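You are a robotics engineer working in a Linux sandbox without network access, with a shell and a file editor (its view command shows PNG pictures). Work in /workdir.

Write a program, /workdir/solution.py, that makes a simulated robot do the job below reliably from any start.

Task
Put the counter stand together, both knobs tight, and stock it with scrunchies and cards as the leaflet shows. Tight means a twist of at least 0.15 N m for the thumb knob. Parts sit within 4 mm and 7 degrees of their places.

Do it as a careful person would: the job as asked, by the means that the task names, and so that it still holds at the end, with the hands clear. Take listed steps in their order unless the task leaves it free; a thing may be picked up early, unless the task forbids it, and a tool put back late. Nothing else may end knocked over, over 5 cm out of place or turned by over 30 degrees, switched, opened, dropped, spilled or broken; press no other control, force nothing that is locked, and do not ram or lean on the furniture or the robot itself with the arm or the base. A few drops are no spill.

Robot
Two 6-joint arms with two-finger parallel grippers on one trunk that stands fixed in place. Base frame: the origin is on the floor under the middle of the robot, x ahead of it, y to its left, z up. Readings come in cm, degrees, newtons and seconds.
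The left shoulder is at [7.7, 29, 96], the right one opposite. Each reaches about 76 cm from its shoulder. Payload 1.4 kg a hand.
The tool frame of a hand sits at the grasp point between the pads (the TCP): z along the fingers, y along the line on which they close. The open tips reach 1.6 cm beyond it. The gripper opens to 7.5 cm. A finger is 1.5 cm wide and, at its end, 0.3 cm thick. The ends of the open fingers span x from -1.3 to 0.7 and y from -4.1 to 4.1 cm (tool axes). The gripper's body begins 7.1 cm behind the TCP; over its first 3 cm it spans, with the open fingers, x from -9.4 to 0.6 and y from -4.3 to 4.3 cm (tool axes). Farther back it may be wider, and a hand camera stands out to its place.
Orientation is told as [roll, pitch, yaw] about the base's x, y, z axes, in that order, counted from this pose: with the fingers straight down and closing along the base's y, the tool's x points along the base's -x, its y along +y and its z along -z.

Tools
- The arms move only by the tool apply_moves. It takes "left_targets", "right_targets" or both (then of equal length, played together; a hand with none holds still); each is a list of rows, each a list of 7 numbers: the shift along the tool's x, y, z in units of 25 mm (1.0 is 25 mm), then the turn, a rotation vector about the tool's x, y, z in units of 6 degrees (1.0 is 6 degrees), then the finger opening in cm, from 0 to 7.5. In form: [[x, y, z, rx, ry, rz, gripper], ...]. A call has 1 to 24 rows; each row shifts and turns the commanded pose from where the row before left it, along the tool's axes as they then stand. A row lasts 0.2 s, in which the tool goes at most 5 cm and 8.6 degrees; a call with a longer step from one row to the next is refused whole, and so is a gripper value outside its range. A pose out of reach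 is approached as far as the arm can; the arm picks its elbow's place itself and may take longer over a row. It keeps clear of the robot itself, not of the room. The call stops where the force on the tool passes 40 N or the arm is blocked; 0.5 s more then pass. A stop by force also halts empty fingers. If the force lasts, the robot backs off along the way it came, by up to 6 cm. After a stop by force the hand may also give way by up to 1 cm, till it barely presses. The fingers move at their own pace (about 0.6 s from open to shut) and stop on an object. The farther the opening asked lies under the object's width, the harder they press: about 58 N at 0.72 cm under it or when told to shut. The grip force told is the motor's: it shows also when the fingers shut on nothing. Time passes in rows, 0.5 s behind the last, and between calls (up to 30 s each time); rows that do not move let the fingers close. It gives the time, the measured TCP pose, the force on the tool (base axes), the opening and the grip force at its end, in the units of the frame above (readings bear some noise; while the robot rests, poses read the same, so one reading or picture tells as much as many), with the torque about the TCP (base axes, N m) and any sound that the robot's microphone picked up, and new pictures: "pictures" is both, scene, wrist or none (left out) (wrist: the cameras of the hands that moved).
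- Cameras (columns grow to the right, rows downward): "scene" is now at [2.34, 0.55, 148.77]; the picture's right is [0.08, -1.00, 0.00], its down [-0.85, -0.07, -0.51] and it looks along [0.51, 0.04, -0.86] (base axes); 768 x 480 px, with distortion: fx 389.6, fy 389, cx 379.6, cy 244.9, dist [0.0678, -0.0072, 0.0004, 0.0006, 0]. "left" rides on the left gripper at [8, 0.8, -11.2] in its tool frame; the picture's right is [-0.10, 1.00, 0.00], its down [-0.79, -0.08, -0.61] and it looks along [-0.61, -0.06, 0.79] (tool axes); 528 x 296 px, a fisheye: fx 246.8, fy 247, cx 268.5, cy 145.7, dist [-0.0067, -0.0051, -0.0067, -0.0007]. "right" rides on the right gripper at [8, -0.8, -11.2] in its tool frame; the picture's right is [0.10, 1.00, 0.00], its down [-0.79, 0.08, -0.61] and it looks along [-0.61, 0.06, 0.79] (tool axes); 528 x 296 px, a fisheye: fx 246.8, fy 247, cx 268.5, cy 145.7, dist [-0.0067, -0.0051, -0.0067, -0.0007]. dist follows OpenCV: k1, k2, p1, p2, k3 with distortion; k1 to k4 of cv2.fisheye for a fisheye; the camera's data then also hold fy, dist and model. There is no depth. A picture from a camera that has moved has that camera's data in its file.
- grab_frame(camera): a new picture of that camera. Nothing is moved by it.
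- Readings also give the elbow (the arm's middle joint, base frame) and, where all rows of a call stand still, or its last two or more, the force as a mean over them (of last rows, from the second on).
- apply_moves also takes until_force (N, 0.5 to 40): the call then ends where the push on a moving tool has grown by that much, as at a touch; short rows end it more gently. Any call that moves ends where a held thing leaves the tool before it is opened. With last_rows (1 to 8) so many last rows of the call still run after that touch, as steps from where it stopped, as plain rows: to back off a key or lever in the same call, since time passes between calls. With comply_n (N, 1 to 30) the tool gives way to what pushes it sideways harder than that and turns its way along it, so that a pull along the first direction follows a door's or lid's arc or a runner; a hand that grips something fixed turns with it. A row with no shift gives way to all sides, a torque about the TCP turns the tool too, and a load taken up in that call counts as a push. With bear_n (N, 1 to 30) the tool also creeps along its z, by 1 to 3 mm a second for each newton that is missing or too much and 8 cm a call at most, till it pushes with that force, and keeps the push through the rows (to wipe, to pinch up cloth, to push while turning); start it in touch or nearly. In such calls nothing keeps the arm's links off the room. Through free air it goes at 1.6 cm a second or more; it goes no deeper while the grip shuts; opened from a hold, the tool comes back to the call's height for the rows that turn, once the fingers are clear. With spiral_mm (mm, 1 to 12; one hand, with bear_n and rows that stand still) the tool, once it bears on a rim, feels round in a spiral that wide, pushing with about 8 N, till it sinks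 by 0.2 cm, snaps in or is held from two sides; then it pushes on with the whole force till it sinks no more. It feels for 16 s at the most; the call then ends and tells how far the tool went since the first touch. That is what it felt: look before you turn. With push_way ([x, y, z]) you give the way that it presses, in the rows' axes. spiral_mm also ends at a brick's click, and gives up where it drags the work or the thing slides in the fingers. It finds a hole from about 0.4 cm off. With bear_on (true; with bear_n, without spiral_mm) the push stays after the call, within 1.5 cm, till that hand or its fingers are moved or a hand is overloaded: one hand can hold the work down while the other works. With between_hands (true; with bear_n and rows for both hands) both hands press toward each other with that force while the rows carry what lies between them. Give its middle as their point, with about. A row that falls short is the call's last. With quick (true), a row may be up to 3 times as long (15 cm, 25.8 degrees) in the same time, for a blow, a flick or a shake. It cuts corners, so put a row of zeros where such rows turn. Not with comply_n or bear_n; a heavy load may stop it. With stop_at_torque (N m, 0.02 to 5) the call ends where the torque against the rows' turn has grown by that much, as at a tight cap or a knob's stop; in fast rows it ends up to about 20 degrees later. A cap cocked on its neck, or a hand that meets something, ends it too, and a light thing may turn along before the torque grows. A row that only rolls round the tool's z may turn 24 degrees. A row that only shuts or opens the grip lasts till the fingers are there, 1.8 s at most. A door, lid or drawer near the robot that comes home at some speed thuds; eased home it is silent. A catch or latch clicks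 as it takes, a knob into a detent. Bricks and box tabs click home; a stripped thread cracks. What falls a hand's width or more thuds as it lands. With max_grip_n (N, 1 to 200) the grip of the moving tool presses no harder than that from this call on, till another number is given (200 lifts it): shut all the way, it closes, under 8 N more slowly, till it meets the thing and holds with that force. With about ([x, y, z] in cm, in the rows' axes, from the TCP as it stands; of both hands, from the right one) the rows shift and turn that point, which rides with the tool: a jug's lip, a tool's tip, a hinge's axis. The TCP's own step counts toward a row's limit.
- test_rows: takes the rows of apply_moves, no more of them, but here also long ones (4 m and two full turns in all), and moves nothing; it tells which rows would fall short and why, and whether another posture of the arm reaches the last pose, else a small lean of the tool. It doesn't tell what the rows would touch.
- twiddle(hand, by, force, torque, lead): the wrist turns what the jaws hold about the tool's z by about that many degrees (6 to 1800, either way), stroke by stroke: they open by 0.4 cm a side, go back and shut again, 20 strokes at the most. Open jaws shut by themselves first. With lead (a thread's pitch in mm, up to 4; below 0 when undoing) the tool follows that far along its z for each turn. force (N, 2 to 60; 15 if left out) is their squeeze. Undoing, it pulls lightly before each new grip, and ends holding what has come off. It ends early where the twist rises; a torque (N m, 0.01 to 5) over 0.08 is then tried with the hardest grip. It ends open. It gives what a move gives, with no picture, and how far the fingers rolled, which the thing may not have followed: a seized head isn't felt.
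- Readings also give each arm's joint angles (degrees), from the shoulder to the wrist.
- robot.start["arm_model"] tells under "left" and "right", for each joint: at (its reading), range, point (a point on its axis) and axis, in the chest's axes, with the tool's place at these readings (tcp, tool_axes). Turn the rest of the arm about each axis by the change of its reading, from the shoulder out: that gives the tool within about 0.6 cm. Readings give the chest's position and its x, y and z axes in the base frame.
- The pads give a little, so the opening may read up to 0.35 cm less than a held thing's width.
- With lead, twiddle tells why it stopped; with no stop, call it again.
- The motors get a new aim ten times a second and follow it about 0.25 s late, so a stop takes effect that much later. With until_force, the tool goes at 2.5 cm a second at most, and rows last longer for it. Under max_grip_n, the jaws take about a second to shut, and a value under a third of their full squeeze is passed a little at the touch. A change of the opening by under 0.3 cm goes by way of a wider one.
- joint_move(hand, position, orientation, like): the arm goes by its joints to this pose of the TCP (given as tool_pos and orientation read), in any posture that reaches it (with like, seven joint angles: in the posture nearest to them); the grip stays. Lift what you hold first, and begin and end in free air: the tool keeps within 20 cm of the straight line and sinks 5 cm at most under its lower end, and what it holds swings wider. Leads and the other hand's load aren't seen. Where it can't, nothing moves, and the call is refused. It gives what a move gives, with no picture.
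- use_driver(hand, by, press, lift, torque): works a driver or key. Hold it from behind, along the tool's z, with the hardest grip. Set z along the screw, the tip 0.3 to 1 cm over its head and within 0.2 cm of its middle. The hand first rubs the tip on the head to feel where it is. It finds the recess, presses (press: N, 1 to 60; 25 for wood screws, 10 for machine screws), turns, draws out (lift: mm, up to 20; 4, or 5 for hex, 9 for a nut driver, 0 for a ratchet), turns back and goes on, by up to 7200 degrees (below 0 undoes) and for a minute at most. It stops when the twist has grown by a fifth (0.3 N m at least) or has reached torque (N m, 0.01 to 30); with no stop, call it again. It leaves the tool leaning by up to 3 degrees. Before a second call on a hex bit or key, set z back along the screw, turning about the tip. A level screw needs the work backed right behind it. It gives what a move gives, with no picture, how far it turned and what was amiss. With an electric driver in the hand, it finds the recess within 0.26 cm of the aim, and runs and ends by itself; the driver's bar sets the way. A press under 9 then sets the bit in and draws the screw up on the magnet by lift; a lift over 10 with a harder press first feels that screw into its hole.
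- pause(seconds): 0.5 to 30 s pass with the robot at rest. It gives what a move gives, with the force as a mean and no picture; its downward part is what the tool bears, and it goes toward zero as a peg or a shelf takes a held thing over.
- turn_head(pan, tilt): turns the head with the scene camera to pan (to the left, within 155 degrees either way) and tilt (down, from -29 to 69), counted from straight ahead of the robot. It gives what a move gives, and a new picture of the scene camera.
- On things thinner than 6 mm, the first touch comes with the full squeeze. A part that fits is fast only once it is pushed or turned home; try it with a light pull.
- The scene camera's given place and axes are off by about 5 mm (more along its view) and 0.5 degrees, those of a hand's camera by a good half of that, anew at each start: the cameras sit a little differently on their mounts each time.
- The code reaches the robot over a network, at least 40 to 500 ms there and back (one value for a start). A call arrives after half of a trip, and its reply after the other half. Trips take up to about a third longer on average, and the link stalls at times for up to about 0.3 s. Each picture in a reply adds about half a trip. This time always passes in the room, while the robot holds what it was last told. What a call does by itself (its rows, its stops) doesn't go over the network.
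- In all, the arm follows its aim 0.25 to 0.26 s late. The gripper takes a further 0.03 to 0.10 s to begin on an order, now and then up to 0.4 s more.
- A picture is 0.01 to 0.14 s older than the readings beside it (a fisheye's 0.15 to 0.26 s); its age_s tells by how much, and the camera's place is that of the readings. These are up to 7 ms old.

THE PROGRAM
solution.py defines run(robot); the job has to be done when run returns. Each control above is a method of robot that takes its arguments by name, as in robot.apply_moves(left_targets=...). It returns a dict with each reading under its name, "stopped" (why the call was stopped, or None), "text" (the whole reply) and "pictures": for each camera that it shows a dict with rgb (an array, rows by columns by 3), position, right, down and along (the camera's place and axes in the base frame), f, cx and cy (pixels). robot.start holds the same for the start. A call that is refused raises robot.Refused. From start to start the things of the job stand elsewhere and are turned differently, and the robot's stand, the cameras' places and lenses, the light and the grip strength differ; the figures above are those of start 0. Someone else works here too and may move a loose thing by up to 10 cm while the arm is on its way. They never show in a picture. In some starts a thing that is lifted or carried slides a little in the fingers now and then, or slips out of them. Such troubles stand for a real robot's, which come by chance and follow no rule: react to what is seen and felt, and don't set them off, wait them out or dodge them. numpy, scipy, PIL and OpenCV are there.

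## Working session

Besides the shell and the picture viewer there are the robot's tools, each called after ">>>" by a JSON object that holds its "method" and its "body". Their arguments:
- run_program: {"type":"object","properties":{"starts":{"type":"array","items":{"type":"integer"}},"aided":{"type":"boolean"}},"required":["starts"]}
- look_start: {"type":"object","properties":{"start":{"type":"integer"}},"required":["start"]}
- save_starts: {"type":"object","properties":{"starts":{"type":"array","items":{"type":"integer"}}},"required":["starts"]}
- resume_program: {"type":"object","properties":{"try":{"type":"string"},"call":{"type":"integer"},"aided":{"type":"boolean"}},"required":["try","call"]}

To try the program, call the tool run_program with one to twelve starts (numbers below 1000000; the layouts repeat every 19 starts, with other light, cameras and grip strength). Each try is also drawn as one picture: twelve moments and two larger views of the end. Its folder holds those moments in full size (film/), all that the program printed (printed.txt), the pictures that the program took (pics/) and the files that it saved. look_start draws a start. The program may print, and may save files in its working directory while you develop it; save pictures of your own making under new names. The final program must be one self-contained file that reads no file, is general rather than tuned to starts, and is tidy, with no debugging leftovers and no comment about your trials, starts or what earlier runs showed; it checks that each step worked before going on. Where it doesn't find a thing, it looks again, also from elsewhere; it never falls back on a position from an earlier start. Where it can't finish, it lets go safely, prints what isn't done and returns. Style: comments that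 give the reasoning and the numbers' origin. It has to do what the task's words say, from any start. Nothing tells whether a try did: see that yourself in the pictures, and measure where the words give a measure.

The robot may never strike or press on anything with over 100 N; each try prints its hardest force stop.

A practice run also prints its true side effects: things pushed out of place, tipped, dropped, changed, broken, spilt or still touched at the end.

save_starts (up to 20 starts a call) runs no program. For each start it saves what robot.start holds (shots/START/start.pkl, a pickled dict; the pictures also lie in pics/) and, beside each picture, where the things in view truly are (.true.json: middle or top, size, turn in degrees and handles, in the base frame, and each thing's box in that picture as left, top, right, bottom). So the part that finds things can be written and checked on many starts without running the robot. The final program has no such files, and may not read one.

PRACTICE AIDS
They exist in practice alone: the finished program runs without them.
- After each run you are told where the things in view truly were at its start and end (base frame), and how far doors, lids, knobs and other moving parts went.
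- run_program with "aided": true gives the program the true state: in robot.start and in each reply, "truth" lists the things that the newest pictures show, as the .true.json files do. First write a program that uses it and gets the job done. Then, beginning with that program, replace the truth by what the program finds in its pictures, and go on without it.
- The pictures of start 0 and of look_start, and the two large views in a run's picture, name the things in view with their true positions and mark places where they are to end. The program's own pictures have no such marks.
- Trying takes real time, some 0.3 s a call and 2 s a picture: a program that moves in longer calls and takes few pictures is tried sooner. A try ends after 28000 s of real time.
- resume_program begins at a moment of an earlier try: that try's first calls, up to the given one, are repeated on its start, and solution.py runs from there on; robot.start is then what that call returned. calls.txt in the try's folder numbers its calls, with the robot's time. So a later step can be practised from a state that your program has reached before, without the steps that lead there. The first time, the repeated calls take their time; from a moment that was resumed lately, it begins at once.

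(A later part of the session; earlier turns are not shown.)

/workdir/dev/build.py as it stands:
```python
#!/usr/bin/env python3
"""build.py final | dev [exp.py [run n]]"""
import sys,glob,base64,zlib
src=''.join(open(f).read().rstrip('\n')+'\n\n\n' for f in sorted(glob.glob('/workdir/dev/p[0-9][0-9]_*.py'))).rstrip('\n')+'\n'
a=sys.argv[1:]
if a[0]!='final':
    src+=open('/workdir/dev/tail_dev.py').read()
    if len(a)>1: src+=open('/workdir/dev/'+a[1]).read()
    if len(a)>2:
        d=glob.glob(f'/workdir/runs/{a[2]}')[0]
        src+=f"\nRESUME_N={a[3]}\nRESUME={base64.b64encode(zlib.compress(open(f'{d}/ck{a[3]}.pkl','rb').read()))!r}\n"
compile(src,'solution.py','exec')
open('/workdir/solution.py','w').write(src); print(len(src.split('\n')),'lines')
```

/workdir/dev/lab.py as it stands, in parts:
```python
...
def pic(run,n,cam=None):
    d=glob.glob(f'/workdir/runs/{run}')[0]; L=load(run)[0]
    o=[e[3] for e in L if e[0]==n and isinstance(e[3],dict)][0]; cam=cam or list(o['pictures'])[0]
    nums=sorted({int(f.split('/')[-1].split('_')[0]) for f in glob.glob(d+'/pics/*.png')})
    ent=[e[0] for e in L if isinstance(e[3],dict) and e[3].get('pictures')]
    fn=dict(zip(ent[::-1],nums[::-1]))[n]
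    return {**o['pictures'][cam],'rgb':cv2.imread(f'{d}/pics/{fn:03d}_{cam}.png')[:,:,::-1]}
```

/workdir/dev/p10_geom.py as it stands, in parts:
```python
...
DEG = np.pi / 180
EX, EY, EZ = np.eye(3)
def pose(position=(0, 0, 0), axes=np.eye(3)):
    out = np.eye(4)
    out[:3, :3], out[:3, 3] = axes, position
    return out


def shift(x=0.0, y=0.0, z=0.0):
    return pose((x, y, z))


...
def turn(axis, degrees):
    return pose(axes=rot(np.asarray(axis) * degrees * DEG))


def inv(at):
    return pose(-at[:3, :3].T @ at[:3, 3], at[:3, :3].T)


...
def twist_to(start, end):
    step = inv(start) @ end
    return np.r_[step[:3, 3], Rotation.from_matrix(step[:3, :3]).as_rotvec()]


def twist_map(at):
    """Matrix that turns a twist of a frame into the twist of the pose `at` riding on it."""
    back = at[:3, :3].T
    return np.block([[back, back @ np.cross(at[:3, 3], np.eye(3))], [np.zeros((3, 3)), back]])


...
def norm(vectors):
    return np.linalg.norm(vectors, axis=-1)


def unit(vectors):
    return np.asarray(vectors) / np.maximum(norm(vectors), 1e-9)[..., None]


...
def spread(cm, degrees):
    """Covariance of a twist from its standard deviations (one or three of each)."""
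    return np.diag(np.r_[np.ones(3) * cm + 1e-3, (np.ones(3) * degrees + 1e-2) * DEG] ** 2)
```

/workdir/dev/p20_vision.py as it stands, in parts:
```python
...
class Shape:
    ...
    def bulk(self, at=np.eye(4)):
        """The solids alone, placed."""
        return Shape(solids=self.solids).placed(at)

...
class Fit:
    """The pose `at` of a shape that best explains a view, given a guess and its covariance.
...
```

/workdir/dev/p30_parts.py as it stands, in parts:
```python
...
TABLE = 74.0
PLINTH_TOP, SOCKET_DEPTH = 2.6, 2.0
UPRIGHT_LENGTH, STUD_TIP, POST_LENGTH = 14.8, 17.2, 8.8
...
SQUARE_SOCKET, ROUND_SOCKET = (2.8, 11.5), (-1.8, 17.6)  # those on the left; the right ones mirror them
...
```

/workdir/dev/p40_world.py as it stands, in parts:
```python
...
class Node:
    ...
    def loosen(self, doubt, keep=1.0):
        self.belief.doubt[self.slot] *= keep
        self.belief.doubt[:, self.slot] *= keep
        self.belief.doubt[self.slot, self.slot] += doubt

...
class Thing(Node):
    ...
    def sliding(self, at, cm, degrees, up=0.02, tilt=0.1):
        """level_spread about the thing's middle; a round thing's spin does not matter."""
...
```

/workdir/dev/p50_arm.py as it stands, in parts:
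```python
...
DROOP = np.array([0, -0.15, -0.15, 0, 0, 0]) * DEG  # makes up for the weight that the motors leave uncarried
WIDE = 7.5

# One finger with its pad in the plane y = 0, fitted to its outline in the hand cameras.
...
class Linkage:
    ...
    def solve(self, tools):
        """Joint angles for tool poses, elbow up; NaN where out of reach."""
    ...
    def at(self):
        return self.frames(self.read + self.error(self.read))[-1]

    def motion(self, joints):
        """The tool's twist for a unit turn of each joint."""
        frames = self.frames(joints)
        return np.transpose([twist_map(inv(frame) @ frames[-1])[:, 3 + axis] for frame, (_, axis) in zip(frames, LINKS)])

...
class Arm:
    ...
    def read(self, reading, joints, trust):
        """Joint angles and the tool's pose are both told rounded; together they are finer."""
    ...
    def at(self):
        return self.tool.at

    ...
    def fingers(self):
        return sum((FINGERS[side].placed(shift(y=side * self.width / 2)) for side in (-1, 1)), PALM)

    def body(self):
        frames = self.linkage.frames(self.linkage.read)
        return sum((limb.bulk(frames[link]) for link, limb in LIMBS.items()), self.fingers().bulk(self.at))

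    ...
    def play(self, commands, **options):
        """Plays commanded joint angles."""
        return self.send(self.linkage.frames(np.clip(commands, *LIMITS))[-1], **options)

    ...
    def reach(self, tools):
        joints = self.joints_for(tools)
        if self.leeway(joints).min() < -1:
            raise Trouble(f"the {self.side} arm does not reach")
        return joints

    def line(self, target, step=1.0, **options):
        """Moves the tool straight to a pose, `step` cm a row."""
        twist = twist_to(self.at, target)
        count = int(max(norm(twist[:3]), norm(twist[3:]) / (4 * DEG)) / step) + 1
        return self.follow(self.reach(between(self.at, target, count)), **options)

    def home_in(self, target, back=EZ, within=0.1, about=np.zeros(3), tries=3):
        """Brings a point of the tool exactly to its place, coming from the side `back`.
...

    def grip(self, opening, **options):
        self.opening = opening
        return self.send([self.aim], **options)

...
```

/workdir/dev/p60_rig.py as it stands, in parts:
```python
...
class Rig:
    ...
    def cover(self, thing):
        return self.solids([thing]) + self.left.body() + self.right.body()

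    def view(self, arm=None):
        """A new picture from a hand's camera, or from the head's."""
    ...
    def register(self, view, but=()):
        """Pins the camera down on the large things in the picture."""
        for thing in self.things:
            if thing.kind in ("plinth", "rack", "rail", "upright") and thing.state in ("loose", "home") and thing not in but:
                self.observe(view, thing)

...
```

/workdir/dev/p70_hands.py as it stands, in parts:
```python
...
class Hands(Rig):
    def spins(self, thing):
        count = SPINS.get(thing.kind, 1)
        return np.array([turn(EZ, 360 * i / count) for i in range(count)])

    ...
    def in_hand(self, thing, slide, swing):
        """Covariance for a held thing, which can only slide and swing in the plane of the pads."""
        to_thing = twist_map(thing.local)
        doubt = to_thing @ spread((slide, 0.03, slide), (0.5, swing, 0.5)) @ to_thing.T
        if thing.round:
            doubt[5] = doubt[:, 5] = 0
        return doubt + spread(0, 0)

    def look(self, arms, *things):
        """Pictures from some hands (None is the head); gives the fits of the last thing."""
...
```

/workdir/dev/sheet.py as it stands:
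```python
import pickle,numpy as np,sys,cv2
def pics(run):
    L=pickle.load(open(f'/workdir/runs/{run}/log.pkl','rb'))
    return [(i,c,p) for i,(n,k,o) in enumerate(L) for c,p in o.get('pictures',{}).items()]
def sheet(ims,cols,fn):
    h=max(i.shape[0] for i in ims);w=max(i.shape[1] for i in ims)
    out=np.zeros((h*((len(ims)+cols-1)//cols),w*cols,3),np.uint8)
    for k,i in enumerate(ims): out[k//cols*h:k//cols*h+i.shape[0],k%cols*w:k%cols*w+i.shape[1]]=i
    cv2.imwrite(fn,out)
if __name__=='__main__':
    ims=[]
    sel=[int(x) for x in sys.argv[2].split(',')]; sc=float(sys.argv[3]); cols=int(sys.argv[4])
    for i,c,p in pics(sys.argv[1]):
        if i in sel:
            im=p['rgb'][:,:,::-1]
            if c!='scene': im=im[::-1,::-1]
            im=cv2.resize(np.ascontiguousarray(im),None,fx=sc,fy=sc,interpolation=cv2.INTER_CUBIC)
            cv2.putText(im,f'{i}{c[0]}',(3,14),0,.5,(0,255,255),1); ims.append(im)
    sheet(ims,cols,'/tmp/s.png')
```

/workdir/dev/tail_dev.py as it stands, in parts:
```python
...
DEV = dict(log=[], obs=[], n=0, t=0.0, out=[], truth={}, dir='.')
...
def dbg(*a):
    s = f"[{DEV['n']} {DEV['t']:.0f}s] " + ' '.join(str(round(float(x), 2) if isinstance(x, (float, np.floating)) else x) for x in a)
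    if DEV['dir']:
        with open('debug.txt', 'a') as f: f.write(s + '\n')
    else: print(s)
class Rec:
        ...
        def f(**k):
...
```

View /tmp/s.png

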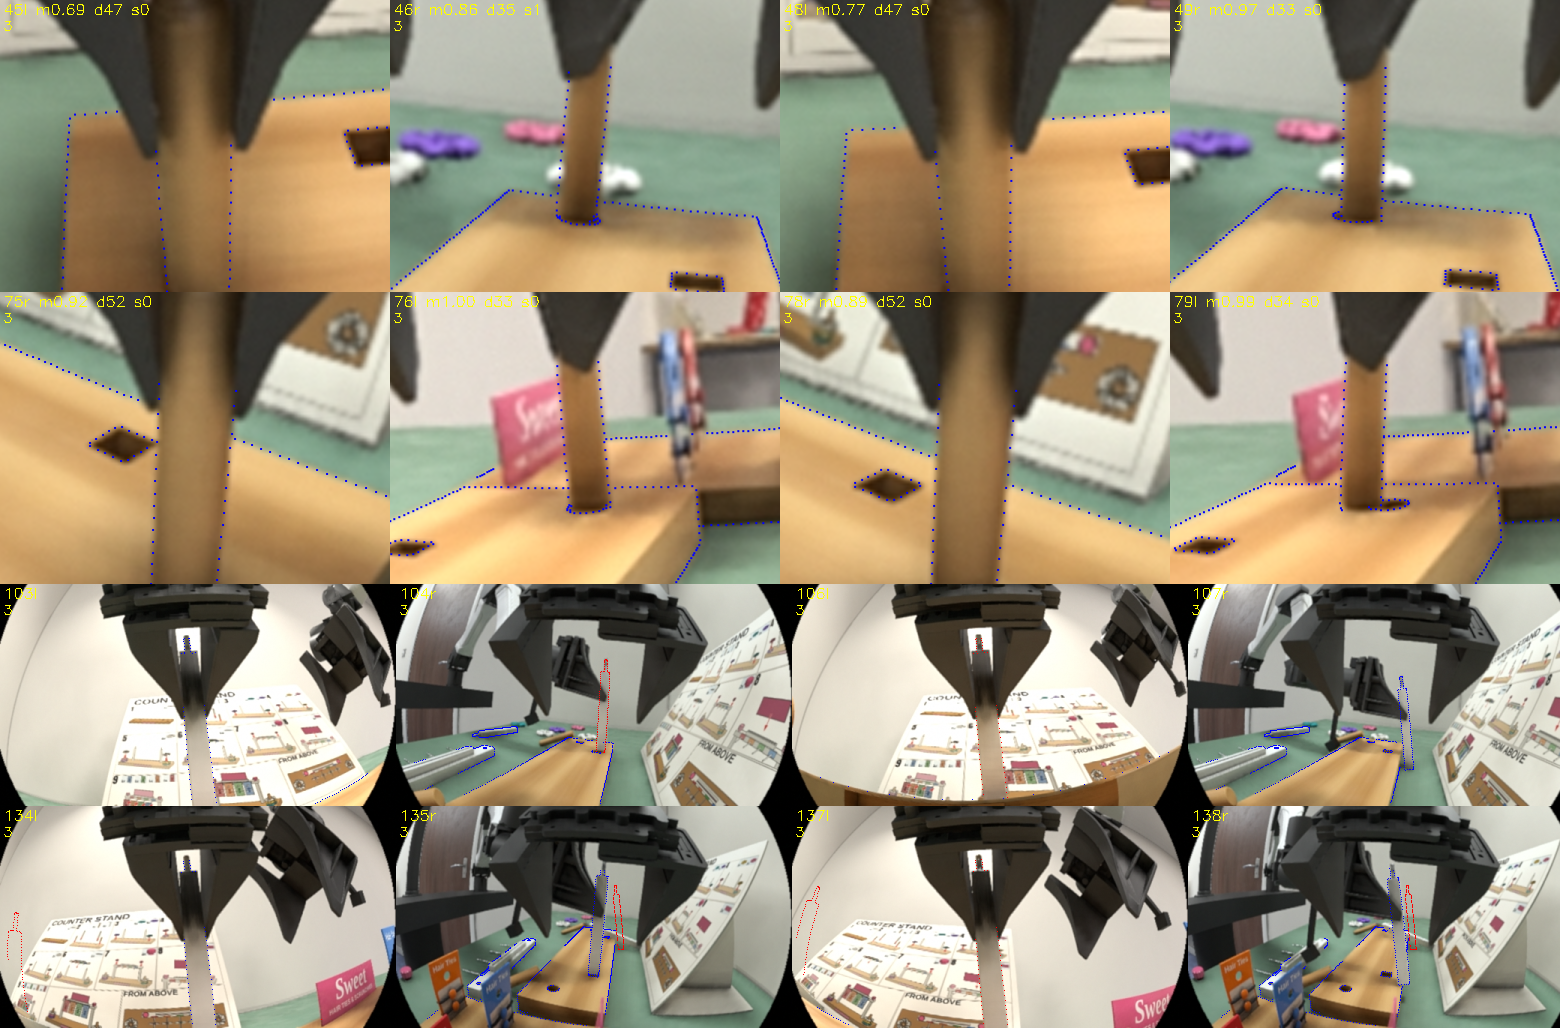

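```bash
cd /workdir/dev; cat >> tail_dev.py <<'E'
def rel(thing,goal):
    t=twist_to(goal,thing.at); return np.r_[t[:3],t[3:]/DEG]
def tr(name):
    return [(t['centre'],t['foot_top_z'],t['yaw']) for t in DEV['truth'] or [] if name in t['name']]
E
cat > e3.py <<'E'
def experiment(rig):
    P=rig.plinth; arm=rig.left; thing=arm.load; K=arm.linkage
    K0=np.array([80,80,80,20,10,10.])
    arm.line(shift(z=1)@arm.at)
    g=shift(-2.5,-2.5,0)@thing.at; g[2,3]=P.at[2,3]+PLINTH_TOP
    arm.line(shift(z=1)@g@inv(thing.local)); arm.line(g@inv(thing.local),.3)
    q=arm.goal; c0=q+arm.lead+arm.trim
    J=twist_map(inv(arm.at)@pose(thing.at[:3,3]))@K.motion(q)
    last=np.zeros(3)
    for F in ((0,0,-1),(0,0,-2),(0,0,-4),(0,0,-6),(0,0,-9),(1.5,0,-9),(0,1.5,-9),(-1.5,0,-9),(0,-1.5,-9),(0,0,-14),(0,0,-20),(0,0,-2)):
        o=arm.play([c0+(J[:3].T@(last+(F-last)*a))/100/K0 for a in (.25,.5,.75,1,1)]); last=np.array(F)
        lag=K.solve(arm.aim)-K.read
        dbg(F,'lag',lag/DEG,'tau',J[:3].T@F/100,'F',arm.force,arm.torque,'rel',rel(thing,g))
        v=rig.view(rig.right); rig.register(v); f=Fit(v,thing.shape,thing.at,spread(.3,3),rig.cover(thing)); t=twist_to(thing.at,f.at)
        f2=Fit(v,arm.fingers(),arm.at,spread(.3,1.5),rig.right.body()+thing.shape.bulk(f.at)); t2=twist_to(arm.at,f2.at)
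        dbg('     true-read',t[:3],t[3:]/DEG,f.match,'fingers',t2[:3],t2[3:]/DEG,f2.match)
        if o['stopped']: break
E
./build.py dev e3.py 007_start3 135
```

```text
1385 lines
```

>>> {"method": "resume_program", "body": {"try": "007_start3", "call": 135, "aided": true}}

```text
start 3: the program ran to its end; ended at 276 s after 23 calls; force stops 0; side effects: upright is still touched; picture: runs/008_start3/film.png
truly, at the start (base frame, cm): stand plinth middle [56.0, 2.4, 75.3], turned -95.0 degrees; stand upright middle [32.3, 23.2, 74.8], turned 78.0 degrees; scrunchie post middle [44.7, 18.7, 78.4], turned -111.0 degrees; stand upright middle [39.0, 19.1, 74.8], turned 96.0 degrees; scrunchie post middle [45.0, 10.7, 78.4], turned -70.0 degrees; hook rail middle [38.2, -5.1, 75.3], turned -88.0 degrees; header card middle [58.6, -28.5, 77.6], turned -90.0 degrees; hang card middle [50.0, -32.7, 78.8], turned -90.0 degrees; hang card middle [43.4, -24.3, 78.8], turned -90.0 degrees; hang card middle [43.4, -32.7, 78.8], turned -90.0 degrees; hang card middle [50.0, -24.3, 78.8], turned -90.0 degrees; stand scrunchie middle [44.6, 43.5, 74.7], turned -29.0 degrees; stand scrunchie middle [50.6, 54.4, 74.7], turned 131.0 degrees; stand scrunchie middle [56.1, 37.4, 74.7], turned 177.0 degrees; stand scrunchie middle [29.7, 42.1, 74.7], turned 87.0 degrees; stand scrunchie middle [78.3, 32.1, 74.7], turned -22.0 degrees
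truly, at the end (base frame, cm): stand plinth middle [55.8, 2.4, 75.3], turned -95.0 degrees; stand upright middle [55.1, -11.7, 85.3], turned -6.0 degrees; scrunchie post middle [49.4, 21.0, 76.3], turned -80.0 degrees; stand upright middle [61.3, 12.9, 77.7], turned -5.0 degrees; scrunchie post middle [46.3, -14.8, 76.2], turned -76.0 degrees; hook rail middle [38.2, -5.1, 75.3], turned -88.0 degrees; header card middle [58.6, -28.5, 77.6], turned -90.0 degrees; hang card middle [50.0, -32.7, 78.8], turned -90.0 degrees; hang card middle [43.4, -24.3, 78.8], turned -90.0 degrees; hang card middle [43.4, -32.7, 78.8], turned -90.0 degrees; hang card middle [50.0, -24.3, 78.8], turned -90.0 degrees; stand scrunchie middle [44.6, 43.5, 74.7], turned -29.0 degrees; stand scrunchie middle [50.6, 54.4, 74.7], turned 131.0 degrees; stand scrunchie middle [56.1, 37.4, 74.7], turned 177.0 degrees; stand scrunchie middle [29.7, 42.1, 74.7], turned 87.0 degrees; stand scrunchie middle [78.3, 32.1, 74.7], turned -22.0 degrees
```

```bash
cd /workdir/runs; cat 008*/debug.txt | cut -c1-330; cd ../dev; ./build.py dev e3.py 007_start3 46
```

```text
[139 258s] (0, 0, -1) lag [-0.12  1.32 -0.23  0.69  0.08  0.15] tau [ 0.02  0.61  0.4   0.18 -0.03 -0.  ] F [ 0.1 -0.2  2.1] [ 0.09  0.06 -0.06] rel [ 0.    0.07  0.07 -0.45 -0.29  0.07]
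[140 258s]      true-read [-0.24  0.    0.09] [-0.32  2.47  0.16] 0.34 fingers [ 0.48 -0.12  0.17] [0.16 0.44 0.36] 0.69
[141 260s] (0, 0, -2) lag [-0.11  1.66  0.08  1.33 -0.18  0.13] tau [ 0.04  1.22  0.79  0.36 -0.07 -0.  ] F [-1.6  2.   3.5] [0.04 0.03 0.  ] rel [ 0.04  0.08  0.04 -0.47 -0.37  0.12]
[142 260s]      true-read [-0.28  0.12 -0.05] [-1.22  1.04  2.05] 0.49 fingers [ 0.47 -0.12  0.15] [0.11 0.35 0.31] 0.55
[143 262s] (0, 0, -4) lag [-0.04  2.47  0.58  2.53 -0.62  0.13] tau [ 0.08  2.45  1.59  0.72 -0.14 -0.  ] F [-0.9  0.6  5.1] [ 0.06  0.07 -0.06] rel [ 0.02  0.06 -0.03 -0.48 -0.41  0.12]
[144 262s]      true-read [-0.28  0.05  0.09] [-0.72  2.84  0.15] 0.39 fingers [ 0.38 -0.08  0.37] [0.24 0.67 0.49] 0.75
[145 263s] (0, 0, -6) lag [ 0.01  3.15  1.37  3.48 -1.03  0.11] tau [ 0.11  3.67  2.38  1.08 -0.21 -0.  ] F [-2.6  4.4  6.8] [ 0.07  0.05 -0.03] rel [ 0.04  0.02 -0.11 -0.44 -0.39  0.11]
[146 263s]      true-read [-0.25  0.    0.06] [-0.79  2.91  0.46] 0.37 fingers [ 0.31 -0.08  0.27] [0.37 0.77 0.54] 0.7
[147 265s] (0, 0, -9) lag [ 0.    4.37  1.85  5.82 -1.64  0.03] tau [ 0.17  5.51  3.57  1.62 -0.31 -0.01] F [-1.6  1.7 10.1] [ 0.1   0.16 -0.06] rel [ 0.1   0.06 -0.21 -0.59 -0.63  0.15]
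[148 265s]      true-read [-0.28 -0.    0.06] [-1.17  2.92  1.48] 0.4 fingers [ 0.24 -0.06  0.24] [0.32 0.66 0.45] 0.7
[149 267s] (1.5, 0, -9) lag [ 0.41  3.99  1.66  5.76 -1.45 -0.13] tau [ 0.79  5.3   3.23  1.41 -0.21  0.02] F [-3.1  2.1 10.4] [ 0.05  0.16 -0.03] rel [ 0.28  0.18 -0.21 -0.47 -1.    0.45]
[150 267s]      true-read [-0.25  0.04  0.14] [-0.48  0.62  1.59] 0.49 fingers [ 0.3  -0.07  0.19] [0.2  0.62 0.21] 0.56
[151 269s] (0, 1.5, -9) lag [ 0.51  4.24  2.05  7.35 -0.56  0.8 ] tau [ 0.91  5.71  3.96  1.86 -0.03  0.2 ] F [-0.7 -0.5  8.4] [-0.07  0.16 -0.07] rel [ 0.29  0.26 -0.25 -0.38 -1.13  0.58]
[152 269s]      true-read [-0.22  0.1   0.2 ] [-1.4  -0.56  4.65] 0.7 fingers [ 0.31 -0.09 -0.12] [-0.01  0.05 -0.05] 1.0
[153 271s] (-1.5, 0, -9) lag [-0.08  4.24  1.97  7.45 -2.6  -0.42] tau [-0.45  5.71  3.92  1.84 -0.41 -0.03] F [-3.2  3.5  8.8] [ 0.05  0.04 -0.02] rel [ 0.07 -0.19 -0.24 -0.62 -1.19  0.09]
[154 271s]      true-read [-0.22 -0.02  0.13] [-0.96  3.46  0.66] 0.28 fingers [ 0.14 -0.01  0.39] [0.35 0.84 0.45] 0.7
[155 273s] (0, -1.5, -9) lag [-0.18  3.84  1.69  6.05 -3.6  -1.39] tau [-0.56  5.3   3.19  1.38 -0.6  -0.22] F [-1.8  2.8 11.5] [ 0.3   0.24 -0.03] rel [ 0.12 -0.28 -0.23 -0.76 -1.2   0.05]
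[156 273s]      true-read [-0.23 -0.01  0.11] [-0.99  3.34  0.86] 0.31 fingers [ 0.16 -0.01  0.47] [0.43 1.1  0.54] 0.62
[157 275s]   > apply_moves stops so far: 1 | stopped in row 5 (left hand): the arm was blocked; the commanded pose is now the measured one
[157 275s] (0, 0, -14) lag [-0.   -0.01  0.    0.01  0.01 -0.04] tau [ 0.27  8.56  5.55  2.52 -0.48 -0.01] F [0.3 0.4 0.7] [-0.06 -0.1   0.09] rel [ 0.74 -0.08  0.39 -1.53 -2.6   0.97]
[158 275s]      true-read [-0.06  0.13 -0.02] [-1.59 -0.74  5.15] 0.79 fingers [ 0.29 -0.03  0.25] [0.06 0.32 0.27] 0.55
[158 275s] cpu 1.76
1385 lines
```

>>> {"method": "resume_program", "body": {"try": "007_start3", "call": 46, "aided": true}}

```text
start 3: the program ran to its end; ended at 109 s after 27 calls; force stops 0; side effects: scrunchie post is still touched; picture: runs/009_start3/film.png
truly, at the start (base frame, cm): stand plinth middle [56.0, 2.4, 75.3], turned -95.0 degrees; stand upright middle [32.3, 23.2, 74.8], turned 78.0 degrees; scrunchie post middle [44.7, 18.7, 78.4], turned -111.0 degrees; stand upright middle [39.0, 19.1, 74.8], turned 96.0 degrees; scrunchie post middle [45.0, 10.7, 78.4], turned -70.0 degrees; hook rail middle [38.2, -5.1, 75.3], turned -88.0 degrees; header card middle [58.6, -28.5, 77.6], turned -90.0 degrees; hang card middle [50.0, -32.7, 78.8], turned -90.0 degrees; hang card middle [43.4, -24.3, 78.8], turned -90.0 degrees; hang card middle [43.4, -32.7, 78.8], turned -90.0 degrees; hang card middle [50.0, -24.3, 78.8], turned -90.0 degrees; stand scrunchie middle [44.6, 43.5, 74.7], turned -29.0 degrees; stand scrunchie middle [50.6, 54.4, 74.7], turned 131.0 degrees; stand scrunchie middle [56.1, 37.4, 74.7], turned 177.0 degrees; stand scrunchie middle [29.7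, 42.1, 74.7], turned 87.0 degrees; stand scrunchie middle [78.3, 32.1, 74.7], turned -22.0 degrees
truly, at the end (base frame, cm): stand plinth middle [56.1, 2.4, 75.3], turned -95.0 degrees; stand upright middle [32.3, 23.2, 74.8], turned 78.0 degrees; scrunchie post middle [53.0, 17.6, 81.0], turned -102.0 degrees; stand upright middle [39.0, 19.1, 74.8], turned 96.0 degrees; scrunchie post middle [45.0, 10.7, 78.4], turned -70.0 degrees; hook rail middle [38.2, -5.1, 75.3], turned -88.0 degrees; header card middle [58.6, -28.5, 77.6], turned -90.0 degrees; hang card middle [50.0, -32.7, 78.8], turned -90.0 degrees; hang card middle [43.4, -24.3, 78.8], turned -90.0 degrees; hang card middle [43.4, -32.7, 78.8], turned -90.0 degrees; hang card middle [50.0, -24.3, 78.8], turned -90.0 degrees; stand scrunchie middle [44.6, 43.5, 74.7], turned -29.0 degrees; stand scrunchie middle [50.6, 54.4, 74.7], turned 131.0 degrees; stand scrunchie middle [56.1, 37.4, 74.7], turned 177.0 degrees; stand scrunchie middle [29.7, 42.1, 74.7], turned 87.0 degrees; stand scrunchie middle [78.3, 32.1, 74.7], turned -22.0 degrees
```

```bash
cd /workdir/runs; cat 009*/debug.txt | cut -c1-330
```

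```text
[50 88s] (0, 0, -1) lag [-0.14  0.35  0.58 -1.14  0.53 -0.33] tau [0.01 0.46 0.26 0.02 0.   0.  ] F [ 2.9 -0.9  3. ] [ 0.01  0.15 -0.02] rel [-0.43  0.16  0.03 -0.07  0.95  0.27]
[51 88s]      true-read [0.08 0.19 0.13] [-0.42 -1.48 -0.56] 0.87 fingers [ 0.13 -0.11  0.34] [0.67 1.23 1.01] 0.77
[52 90s] (0, 0, -2) lag [-0.1   0.87  0.4  -0.73  0.52 -0.31] tau [0.01 0.93 0.53 0.04 0.   0.  ] F [ 7.2 -1.5  4.5] [-0.01  0.11 -0.02] rel [-0.42  0.14  0.03 -0.1   0.77  0.26]
[53 90s]      true-read [0.07 0.16 0.02] [-0.32 -1.16 -0.54] 0.97 fingers [ 0.12 -0.1   0.34] [0.62 1.09 0.93] 0.73
[54 92s] (0, 0, -4) lag [-0.07  1.49  0.75 -0.56  0.44 -0.24] tau [0.03 1.85 1.06 0.08 0.   0.  ] F [-0.1  0.   4.9] [-0.04  0.06 -0.02] rel [-0.42  0.16 -0.02 -0.02  0.78  0.32]
[55 92s]      true-read [0.09 0.13 0.02] [-0.26 -1.18 -0.42] 0.94 fingers [ 0.11 -0.1   0.29] [0.65 1.13 0.88] 0.78
[56 94s] (0, 0, -6) lag [-0.12  2.17  1.   -0.29  0.54 -0.23] tau [0.04 2.78 1.58 0.13 0.01 0.  ] F [2.3 0.  7.3] [ 0.    0.11 -0.01] rel [-0.41  0.18 -0.06 -0.11  0.76  0.38]
[57 94s]      true-read [0.1  0.14 0.01] [-0.26 -1.21 -0.43] 1.0 fingers [ 0.11 -0.09  0.29] [0.56 1.02 0.81] 0.68
[58 96s] (0, 0, -9) lag [ 0.04  3.12  1.54 -0.12  0.46 -0.19] tau [0.06 4.17 2.38 0.19 0.01 0.  ] F [0.1 0.7 9.8] [ 0.01  0.09 -0.04] rel [-0.46  0.1  -0.11 -0.01  0.83  0.28]
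[59 96s]      true-read [0.18 0.16 0.  ] [-0.21 -1.28 -0.43] 0.97 fingers [ 0.02 -0.06  0.26] [0.57 1.02 0.74] 0.73
[60 97s] (1.5, 0, -9) lag [-0.07  2.87  1.15 -1.33  0.82 -0.16] tau [ 0.23  3.86  1.81 -0.27  0.09  0.01] F [-0.7  0.4  8.9] [-0.01  0.16 -0.03] rel [-0.36  0.33 -0.12  0.07  0.7   0.52]
[61 97s]      true-read [0.06 0.1  0.01] [-0.1  -1.16 -0.31] 0.97 fingers [ 0.14 -0.09  0.24] [0.54 1.02 0.76] 0.71
[62 99s] (0, 1.5, -9) lag [0.23 3.18 1.54 0.36 2.16 0.23] tau [0.78 4.24 2.5  0.3  0.36 0.09] F [ 2.9 -1.9 11.2] [-0.16  0.13 -0.06] rel [-0.36  0.49 -0.13  0.27  0.68  0.62]
[63 99s]      true-read [0.05 0.09 0.01] [-0.01 -1.21 -0.24] 0.93 fingers [ 0.17 -0.1   0.35] [0.53 1.45 0.72] 0.71
[64 101s] (-1.5, 0, -9) lag [-0.11  3.33  1.84  1.41 -0.01 -0.26] tau [-0.1   4.48  2.94  0.65 -0.07 -0.01] F [ 3.  -0.9 12. ] [0.04 0.   0.01] rel [-0.41  0.13 -0.16 -0.01  0.73  0.3 ]
[65 101s]      true-read [0.19 0.15 0.  ] [-0.19 -1.42 -0.4 ] 0.97 fingers [ 0.03 -0.06  0.25] [0.52 1.03 0.66] 0.7
[66 103s] (0, -1.5, -9) lag [-0.43  2.99  1.55 -0.3  -1.35 -0.66] tau [-0.66  4.11  2.25  0.08 -0.34 -0.08] F [-4.8  2.2  8.5] [0.14 0.01 0.03] rel [-0.37 -0.02 -0.13 -0.21  0.71  0.21]
[67 103s]      true-read [0.18 0.15 0.  ] [-0.22 -1.29 -0.4 ] 0.99 fingers [ 0.02 -0.06  0.22] [0.59 1.06 0.68] 0.73
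[68 105s] (0, 0, -14) lag [-0.18  4.8   2.23  0.57  0.38 -0.16] tau [0.09 6.49 3.7  0.3  0.02 0.  ] F [ 4.  -1.5 15.2] [0.02 0.08 0.05] rel [-0.37  0.35 -0.2   0.06  0.65  0.58]
[69 105s]      true-read [ 0.1   0.13 -0.  ] [-0.25 -1.16 -0.35] 1.0 fingers [ 0.1  -0.07  0.29] [0.44 1.12 0.58] 0.71
[70 107s] (0, 0, -20) lag [-0.05  6.58  3.38  0.92  0.43 -0.14] tau [0.13 9.27 5.28 0.42 0.02 0.01] F [-2.3  1.1 19.4] [-0.02  0.05  0.  ] rel [-0.45  0.28 -0.37  0.09  0.87  0.49]
[71 107s]      true-read [ 0.21  0.16 -0.  ] [-0.23 -1.23 -0.38] 0.97 fingers [-0.02 -0.02  0.17] [0.39 0.99 0.42] 0.73
[72 109s] (0, 0, -2) lag [-0.1   0.86  0.3  -0.37  0.25 -0.22] tau [0.01 0.93 0.53 0.04 0.   0.  ] F [-5.3  1.3  1.9] [-0.1   0.03 -0.01] rel [-0.26  0.25 -0.01  0.1   0.47  0.43]
[73 109s]      true-read [0.05 0.12 0.02] [-0.22 -1.12 -0.37] 0.97 fingers [ 0.14 -0.1   0.34] [0.53 1.   0.84] 0.73
[73 109s] cpu 1.88
```

```bash
cd /workdir/dev; python3 - <<'E'
s=open('p50_arm.py').read()
s=s.replace('''    def grip(self''','''    def press(self, tools, forces, about=np.zeros(3)):
        """Goes through poses, a row each, pushing at a point of the tool with forces in N.

        The joints are springs, so a push is a command beyond the pose. Each joint is wound
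        up by its own share; a plain step downward would swing the soft wrist aside.
        """
        postures = self.reach(np.array(tools))
        commands = []
        for joints, tool, force in zip(postures, tools, np.broadcast_to(forces, (len(tools), 3))):
            torques = force @ (twist_map(pose(about, tool[:3, :3].T)) @ self.linkage.motion(joints))[:3] / 100
            commands.append(joints + DROOP + torques / STIFFNESS)
        self.goal, self.lead = postures[-1], np.zeros(6)
        return self.play(commands)

    def grip(self''')
s=s.replace("WIDE = 7.5\n","STIFFNESS = np.array([80, 80, 80, 10, 10, 10])  # N m per radian\nWIDE = 7.5\n")
open('p50_arm.py','w').write(s)
E
sed -i 's/SOCKET_DEPTH = 2.6, 2.0/SOCKET_DEPTH = 2.6, 1.8/' p30_parts.py
cat > e4.py <<'E'
def experiment(rig):
    P=rig.plinth; arm=rig.left; thing=arm.load; K=arm.linkage
    sq=thing.kind=='upright'
    hole=min((P.at@shift(x,y*s,PLINTH_TOP) for x,y in (SQUARE_SOCKET,ROUND_SOCKET) for s in (1,-1)),key=lambda h:norm(h[:3,3]-thing.at[:3,3]))
    mouth=inv(P.at)@min((hole@s for s in rig.spins(thing)),key=lambda h:norm(twist_to(h,thing.at)[3:]))
    foot=lambda: thing.local[:3,3]
    for off in ((0,0),(.2,0),(-.2,0),(0,.2),(0,-.2),(-.2,.3),(0,-.35)):
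        arm.line(shift(z=2.5+min(0,-rel(thing,P.at@mouth)[2]))@arm.at,.6)
        d=unit((1,-1,0)) if sq else EX; side=np.cross(EZ,d); r=1.13 if sq else .8; th=14
        def at(lean,inset,up,sway=0): return P.at@mouth@shift(*off)@pose(d*(r-inset)+up*EZ)@turn(side,lean)@turn(d,sway)@pose(-d*r)@inv(thing.local)
        W=lambda f: (P.at@mouth)[:3,:3]@f
        arm.line(at(th,.45,.8)); thing.loosen(rig.in_hand(thing,.1,1.5)); P.loosen(P.sliding(P.at,.2,.5))
        rig.look([arm,rig.right],P,thing)
        arm.home_in(at(th,.45,.3),about=foot(),tries=2)
        arm.line(at(th,.45,-.5),.2); dbg(off,'down',rel(thing,P.at@mouth))
        arm.press([at(th,.45*(1-i/7),-.25) for i in range(8)],[W(2.0*d*min(1,i/4)-3.5*EZ+side*1.0*(0,0,1,-1,1,-1,.5,0)[i]) for i in range(8)],foot()); dbg('   slid',rel(thing,P.at@mouth))
        arm.press([at(th-(th+2)*i/11,0,-.3,1.5*np.sin(i*np.pi/2)) for i in range(12)],W(1.5*d-4.5*EZ),foot()); dbg('   upright',rel(thing,P.at@mouth))
        for k in range(2):
            z=rel(thing,P.at@mouth)[2]
            arm.press([at(2*np.cos(i*np.pi/3)*(i<11),0,z-.5,2*np.sin(i*np.pi/3)*(i<11)) for i in range(12)],W(-5*EZ),foot()); dbg('   wiggle',rel(thing,P.at@mouth),tr('plinth'))
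            if rel(thing,P.at@mouth)[2]<-1.6: break
        arm.press([arm.at]*3,0*EZ)
E
./build.py dev e4.py 007_start3 46
cat > /tmp/b.py <<'E'
exec(open('/workdir/dev/lab.py').read())
ims=[]
for n in (103,134,137):
    im=pic('007_start3',n)['rgb'][::-1,::-1,::-1]
    ims.append(cv2.resize(im[55:105,225:275],None,fx=8,fy=8,interpolation=cv2.INTER_CUBIC))
sheet(ims,3,'/tmp/s.png')
E
python3 /tmp/b.py
```

```text
1405 lines
```

>>> {"method": "resume_program", "body": {"try": "007_start3", "call": 46, "aided": true}}

```text
start 3: the program ran to its end; ended at 84 s after 1 calls; force stops 0; side effects: scrunchie post is still touched; picture: runs/010_start3/film.png
truly, at the start (base frame, cm): stand plinth middle [56.0, 2.4, 75.3], turned -95.0 degrees; stand upright middle [32.3, 23.2, 74.8], turned 78.0 degrees; scrunchie post middle [44.7, 18.7, 78.4], turned -111.0 degrees; stand upright middle [39.0, 19.1, 74.8], turned 96.0 degrees; scrunchie post middle [45.0, 10.7, 78.4], turned -70.0 degrees; hook rail middle [38.2, -5.1, 75.3], turned -88.0 degrees; header card middle [58.6, -28.5, 77.6], turned -90.0 degrees; hang card middle [50.0, -32.7, 78.8], turned -90.0 degrees; hang card middle [43.4, -24.3, 78.8], turned -90.0 degrees; hang card middle [43.4, -32.7, 78.8], turned -90.0 degrees; hang card middle [50.0, -24.3, 78.8], turned -90.0 degrees; stand scrunchie middle [44.6, 43.5, 74.7], turned -29.0 degrees; stand scrunchie middle [50.6, 54.4, 74.7], turned 131.0 degrees; stand scrunchie middle [56.1, 37.4, 74.7], turned 177.0 degrees; stand scrunchie middle [29.7, 42.1, 74.7], turned 87.0 degrees; stand scrunchie middle [78.3, 32.1, 74.7], turned -22.0 degrees
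truly, at the end (base frame, cm): stand plinth middle [56.0, 2.4, 75.3], turned -95.0 degrees; stand upright middle [32.3, 23.2, 74.8], turned 78.0 degrees; scrunchie post middle [55.7, 20.0, 83.0], turned -102.0 degrees; stand upright middle [39.0, 19.1, 74.8], turned 96.0 degrees; scrunchie post middle [45.0, 10.7, 78.4], turned -70.0 degrees; hook rail middle [38.2, -5.1, 75.3], turned -88.0 degrees; header card middle [58.6, -28.5, 77.6], turned -90.0 degrees; stand scrunchie middle [44.6, 43.5, 74.7], turned -29.0 degrees; stand scrunchie middle [50.6, 54.4, 74.7], turned 131.0 degrees; stand scrunchie middle [56.1, 37.4, 74.7], turned 177.0 degrees; stand scrunchie middle [29.7, 42.1, 74.7], turned 87.0 degrees; stand scrunchie middle [78.3, 32.1, 74.7], turned -22.0 degrees; stand scrunchie middle [43.3, 33.9, 74.7], turned -130.0 degrees; thumb knob middle [26.2, -21.6, 74.9], turned 27.0 degrees; leaflet middle [78.1, 4.0, 87.3], turned -97.0 degrees; card rack middle [51.0, -28.5, 74.9], turned -90.0 degrees
olution.py", line 1391, in experiment
    arm.line(at(th,.45,.8)); thing.loosen(rig.in_hand(thing,.1,1.5)); P.loosen(P.sliding(P.at,.2,.5))
    ~~~~~~~~^^^^^^^^^^^^^^^
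  File "solution.py", line 953, in line
    return self.follow(self.reach(between(self.at, target, count)), **options)
                       ~~~~~~~~~~^^^^^^^^^^^^^^^^^^^^^^^^^^^^^^^^^
  File "solution.py", line 946, in reach
    raise Trouble(f"the {self.side} arm does not reach")
<run_path>.Trouble: the left arm does not reach
```

```bash
cd /workdir/runs; cat 010*/debug.txt | cut -c1-200; cd ../dev; ./build.py dev e4.py 007_start3 104
```

```text
[47 84s] Traceback (most recent call last):
  File "solution.py", line 1368, in run
    experiment(restore(zlib.decompress(base64.b64decode(RESUME)), r))
    ~~~~~~~~~~^^^^^^^^^^^^^^^^^^^^^^^^^^^^^^^^^^^^^^^^^^^^^^^^^^^^^^^
  File "solution.py", line 1391, in experiment
    arm.line(at(th,.45,.8)); thing.loosen(rig.in_hand(thing,.1,1.5)); P.loosen(P.sliding(P.at,.2,.5))
    ~~~~~~~~^^^^^^^^^^^^^^^
  File "solution.py", line 953, in line
    return self.follow(self.reach(between(self.at, target, count)), **options)
                       ~~~~~~~~~~^^^^^^^^^^^^^^^^^^^^^^^^^^^^^^^^^
  File "solution.py", line 946, in reach
    raise Trouble(f"the {self.side} arm does not reach")
<run_path>.Trouble: the left arm does not reach

[47 84s] cpu 0.02
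1405 lines
```

>>> {"method": "resume_program", "body": {"try": "007_start3", "call": 104, "aided": true}}

```text
start 3: the program ran to its end; ended at 336 s after 79 calls; force stops 0; side effects: upright is still touched; picture: runs/011_start3/film.png
truly, at the start (base frame, cm): stand plinth middle [56.0, 2.4, 75.3], turned -95.0 degrees; stand upright middle [32.3, 23.2, 74.8], turned 78.0 degrees; scrunchie post middle [44.7, 18.7, 78.4], turned -111.0 degrees; stand upright middle [39.0, 19.1, 74.8], turned 96.0 degrees; scrunchie post middle [45.0, 10.7, 78.4], turned -70.0 degrees; hook rail middle [38.2, -5.1, 75.3], turned -88.0 degrees; header card middle [58.6, -28.5, 77.6], turned -90.0 degrees; hang card middle [50.0, -32.7, 78.8], turned -90.0 degrees; hang card middle [43.4, -24.3, 78.8], turned -90.0 degrees; hang card middle [43.4, -32.7, 78.8], turned -90.0 degrees; hang card middle [50.0, -24.3, 78.8], turned -90.0 degrees; stand scrunchie middle [44.6, 43.5, 74.7], turned -29.0 degrees; stand scrunchie middle [50.6, 54.4, 74.7], turned 131.0 degrees; stand scrunchie middle [56.1, 37.4, 74.7], turned 177.0 degrees; stand scrunchie middle [29.7, 42.1, 74.7], turned 87.0 degrees; stand scrunchie middle [78.3, 32.1, 74.7], turned -22.0 degrees
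truly, at the end (base frame, cm): stand plinth middle [55.8, 2.5, 75.3], turned -95.0 degrees; stand upright middle [32.3, 23.2, 74.8], turned 78.0 degrees; scrunchie post middle [49.2, 21.0, 76.3], turned -81.0 degrees; stand upright middle [59.8, 13.5, 85.3], turned -6.0 degrees; scrunchie post middle [46.3, -14.7, 76.2], turned -76.0 degrees; hook rail middle [38.2, -5.1, 75.3], turned -88.0 degrees; header card middle [58.6, -28.5, 77.6], turned -90.0 degrees; hang card middle [43.4, -24.3, 78.8], turned -90.0 degrees; hang card middle [50.0, -24.3, 78.8], turned -90.0 degrees; stand scrunchie middle [44.6, 43.5, 74.7], turned -29.0 degrees; stand scrunchie middle [50.6, 54.4, 74.7], turned 131.0 degrees; stand scrunchie middle [56.1, 37.4, 74.7], turned 177.0 degrees; stand scrunchie middle [29.7, 42.1, 74.7], turned 87.0 degrees; stand scrunchie middle [78.3, 32.1, 74.7], turned -22.0 degrees; stand scrunchie middle [43.3, 33.9, 74.7], turned -130.0 degrees; thumb knob middle [26.2, -21.6, 74.9], turned 27.0 degrees
```

```bash
cd /workdir/runs; cat 011*/debug.txt | cut -c1-200
```

```text
[111 203s] (0, 0) down [-0.21  0.39  0.15  9.67  9.58  0.36]
[112 205s]    slid [-0.1  -0.43  0.08  9.1  10.04 -0.77]
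[113 208s]    upright [-0.05 -0.34 -0.37 -2.11  0.12 -0.46]
[114 211s]    wiggle [ 0.12 -0.44 -0.42 -1.31 -0.8  -0.44] [([56.1, 2.4, 75.3], [74.0, 76.6], -95.0)]
[115 214s]    wiggle [ 0.19 -0.3  -0.47 -0.93 -0.75 -0.24] [([56.1, 2.4, 75.3], [74.0, 76.6], -95.0)]
[123 225s] (0.2, 0) down [0.06 0.24 0.08 9.73 9.49 0.04]
[124 228s]    slid [ 0.06 -0.29  0.03  9.19  9.66 -0.52]
[125 231s]    upright [ 0.03 -0.19 -0.39 -1.95  0.24 -0.41]
[126 234s]    wiggle [ 0.29 -0.26 -0.46 -0.99 -0.69 -0.3 ] [([56.1, 2.4, 75.3], [74.0, 76.6], -95.0)]
[127 237s]    wiggle [ 0.44 -0.22 -0.48 -1.17 -1.04 -0.2 ] [([56.1, 2.4, 75.3], [74.0, 76.6], -95.0)]
[134 246s] (-0.2, 0) down [-0.47  0.2   0.    9.8   9.72 -0.14]
[135 248s]    slid [-0.56 -0.29 -0.4   9.07 10.28 -0.74]
[136 251s]    upright [-0.73 -0.2  -1.16 -1.78  1.49 -0.31]
[137 254s]    wiggle [-0.75  0.   -2.1  -0.22  0.55 -0.41] [([55.9, 2.5, 75.3], [74.0, 76.6], -95.0)]
[145 265s] (0, 0.2) down [-0.42  0.52  0.16  9.97  9.92  0.07]
[146 267s]    slid [-0.57 -0.29 -0.47  9.39 10.85 -0.78]
[147 270s]    upright [-0.59 -0.15 -1.32 -2.22  1.68 -0.45]
[148 273s]    wiggle [-0.36  0.04 -2.09 -0.49  0.33 -0.37] [([55.8, 2.5, 75.3], [74.0, 76.6], -95.0)]
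[156 284s] (0, -0.2) down [-0.06 -0.    0.14  9.86  9.33 -0.05]
[157 286s]    slid [-0.01 -0.53  0.08  8.97  9.52 -0.66]
[158 289s]    upright [-0.07 -0.58 -0.29 -2.04 -0.06 -0.64]
[159 292s]    wiggle [ 0.26 -0.55 -0.33 -1.32 -1.14 -0.26] [([55.9, 2.5, 75.3], [74.0, 76.6], -95.0)]
[160 295s]    wiggle [ 0.29 -0.46 -0.35 -1.44 -1.18 -0.05] [([55.9, 2.5, 75.3], [74.0, 76.6], -95.0)]
[168 306s] (-0.2, 0.3) down [-0.53  0.72  0.09  9.86  9.75  0.11]
[169 309s]    slid [-0.72 -0.27 -0.4   9.24 10.59 -0.94]
[170 312s]    upright [-0.74 -0.09 -1.29 -2.18  1.57 -0.49]
[171 315s]    wiggle [-0.48  0.02 -2.1  -0.64  0.21 -0.34] [([55.8, 2.5, 75.3], [74.0, 76.6], -95.0)]
[178 324s] (0, -0.35) down [-0.07 -0.21  0.14  9.7   9.43 -0.24]
[179 326s]    slid [-0.01 -0.65  0.07  9.13  9.47 -0.55]
[180 329s]    upright [ 0.08 -0.62 -0.29 -1.95 -0.19 -0.12]
[181 332s]    wiggle [ 0.26 -0.62 -0.41 -1.3  -1.27 -0.06] [([55.8, 2.5, 75.3], [74.0, 76.6], -95.0)]
[182 335s]    wiggle [ 0.35 -0.61 -0.41 -1.47 -1.79  0.05] [([55.8, 2.5, 75.3], [74.0, 76.6], -95.0)]
[183 336s] cpu 2.27
```

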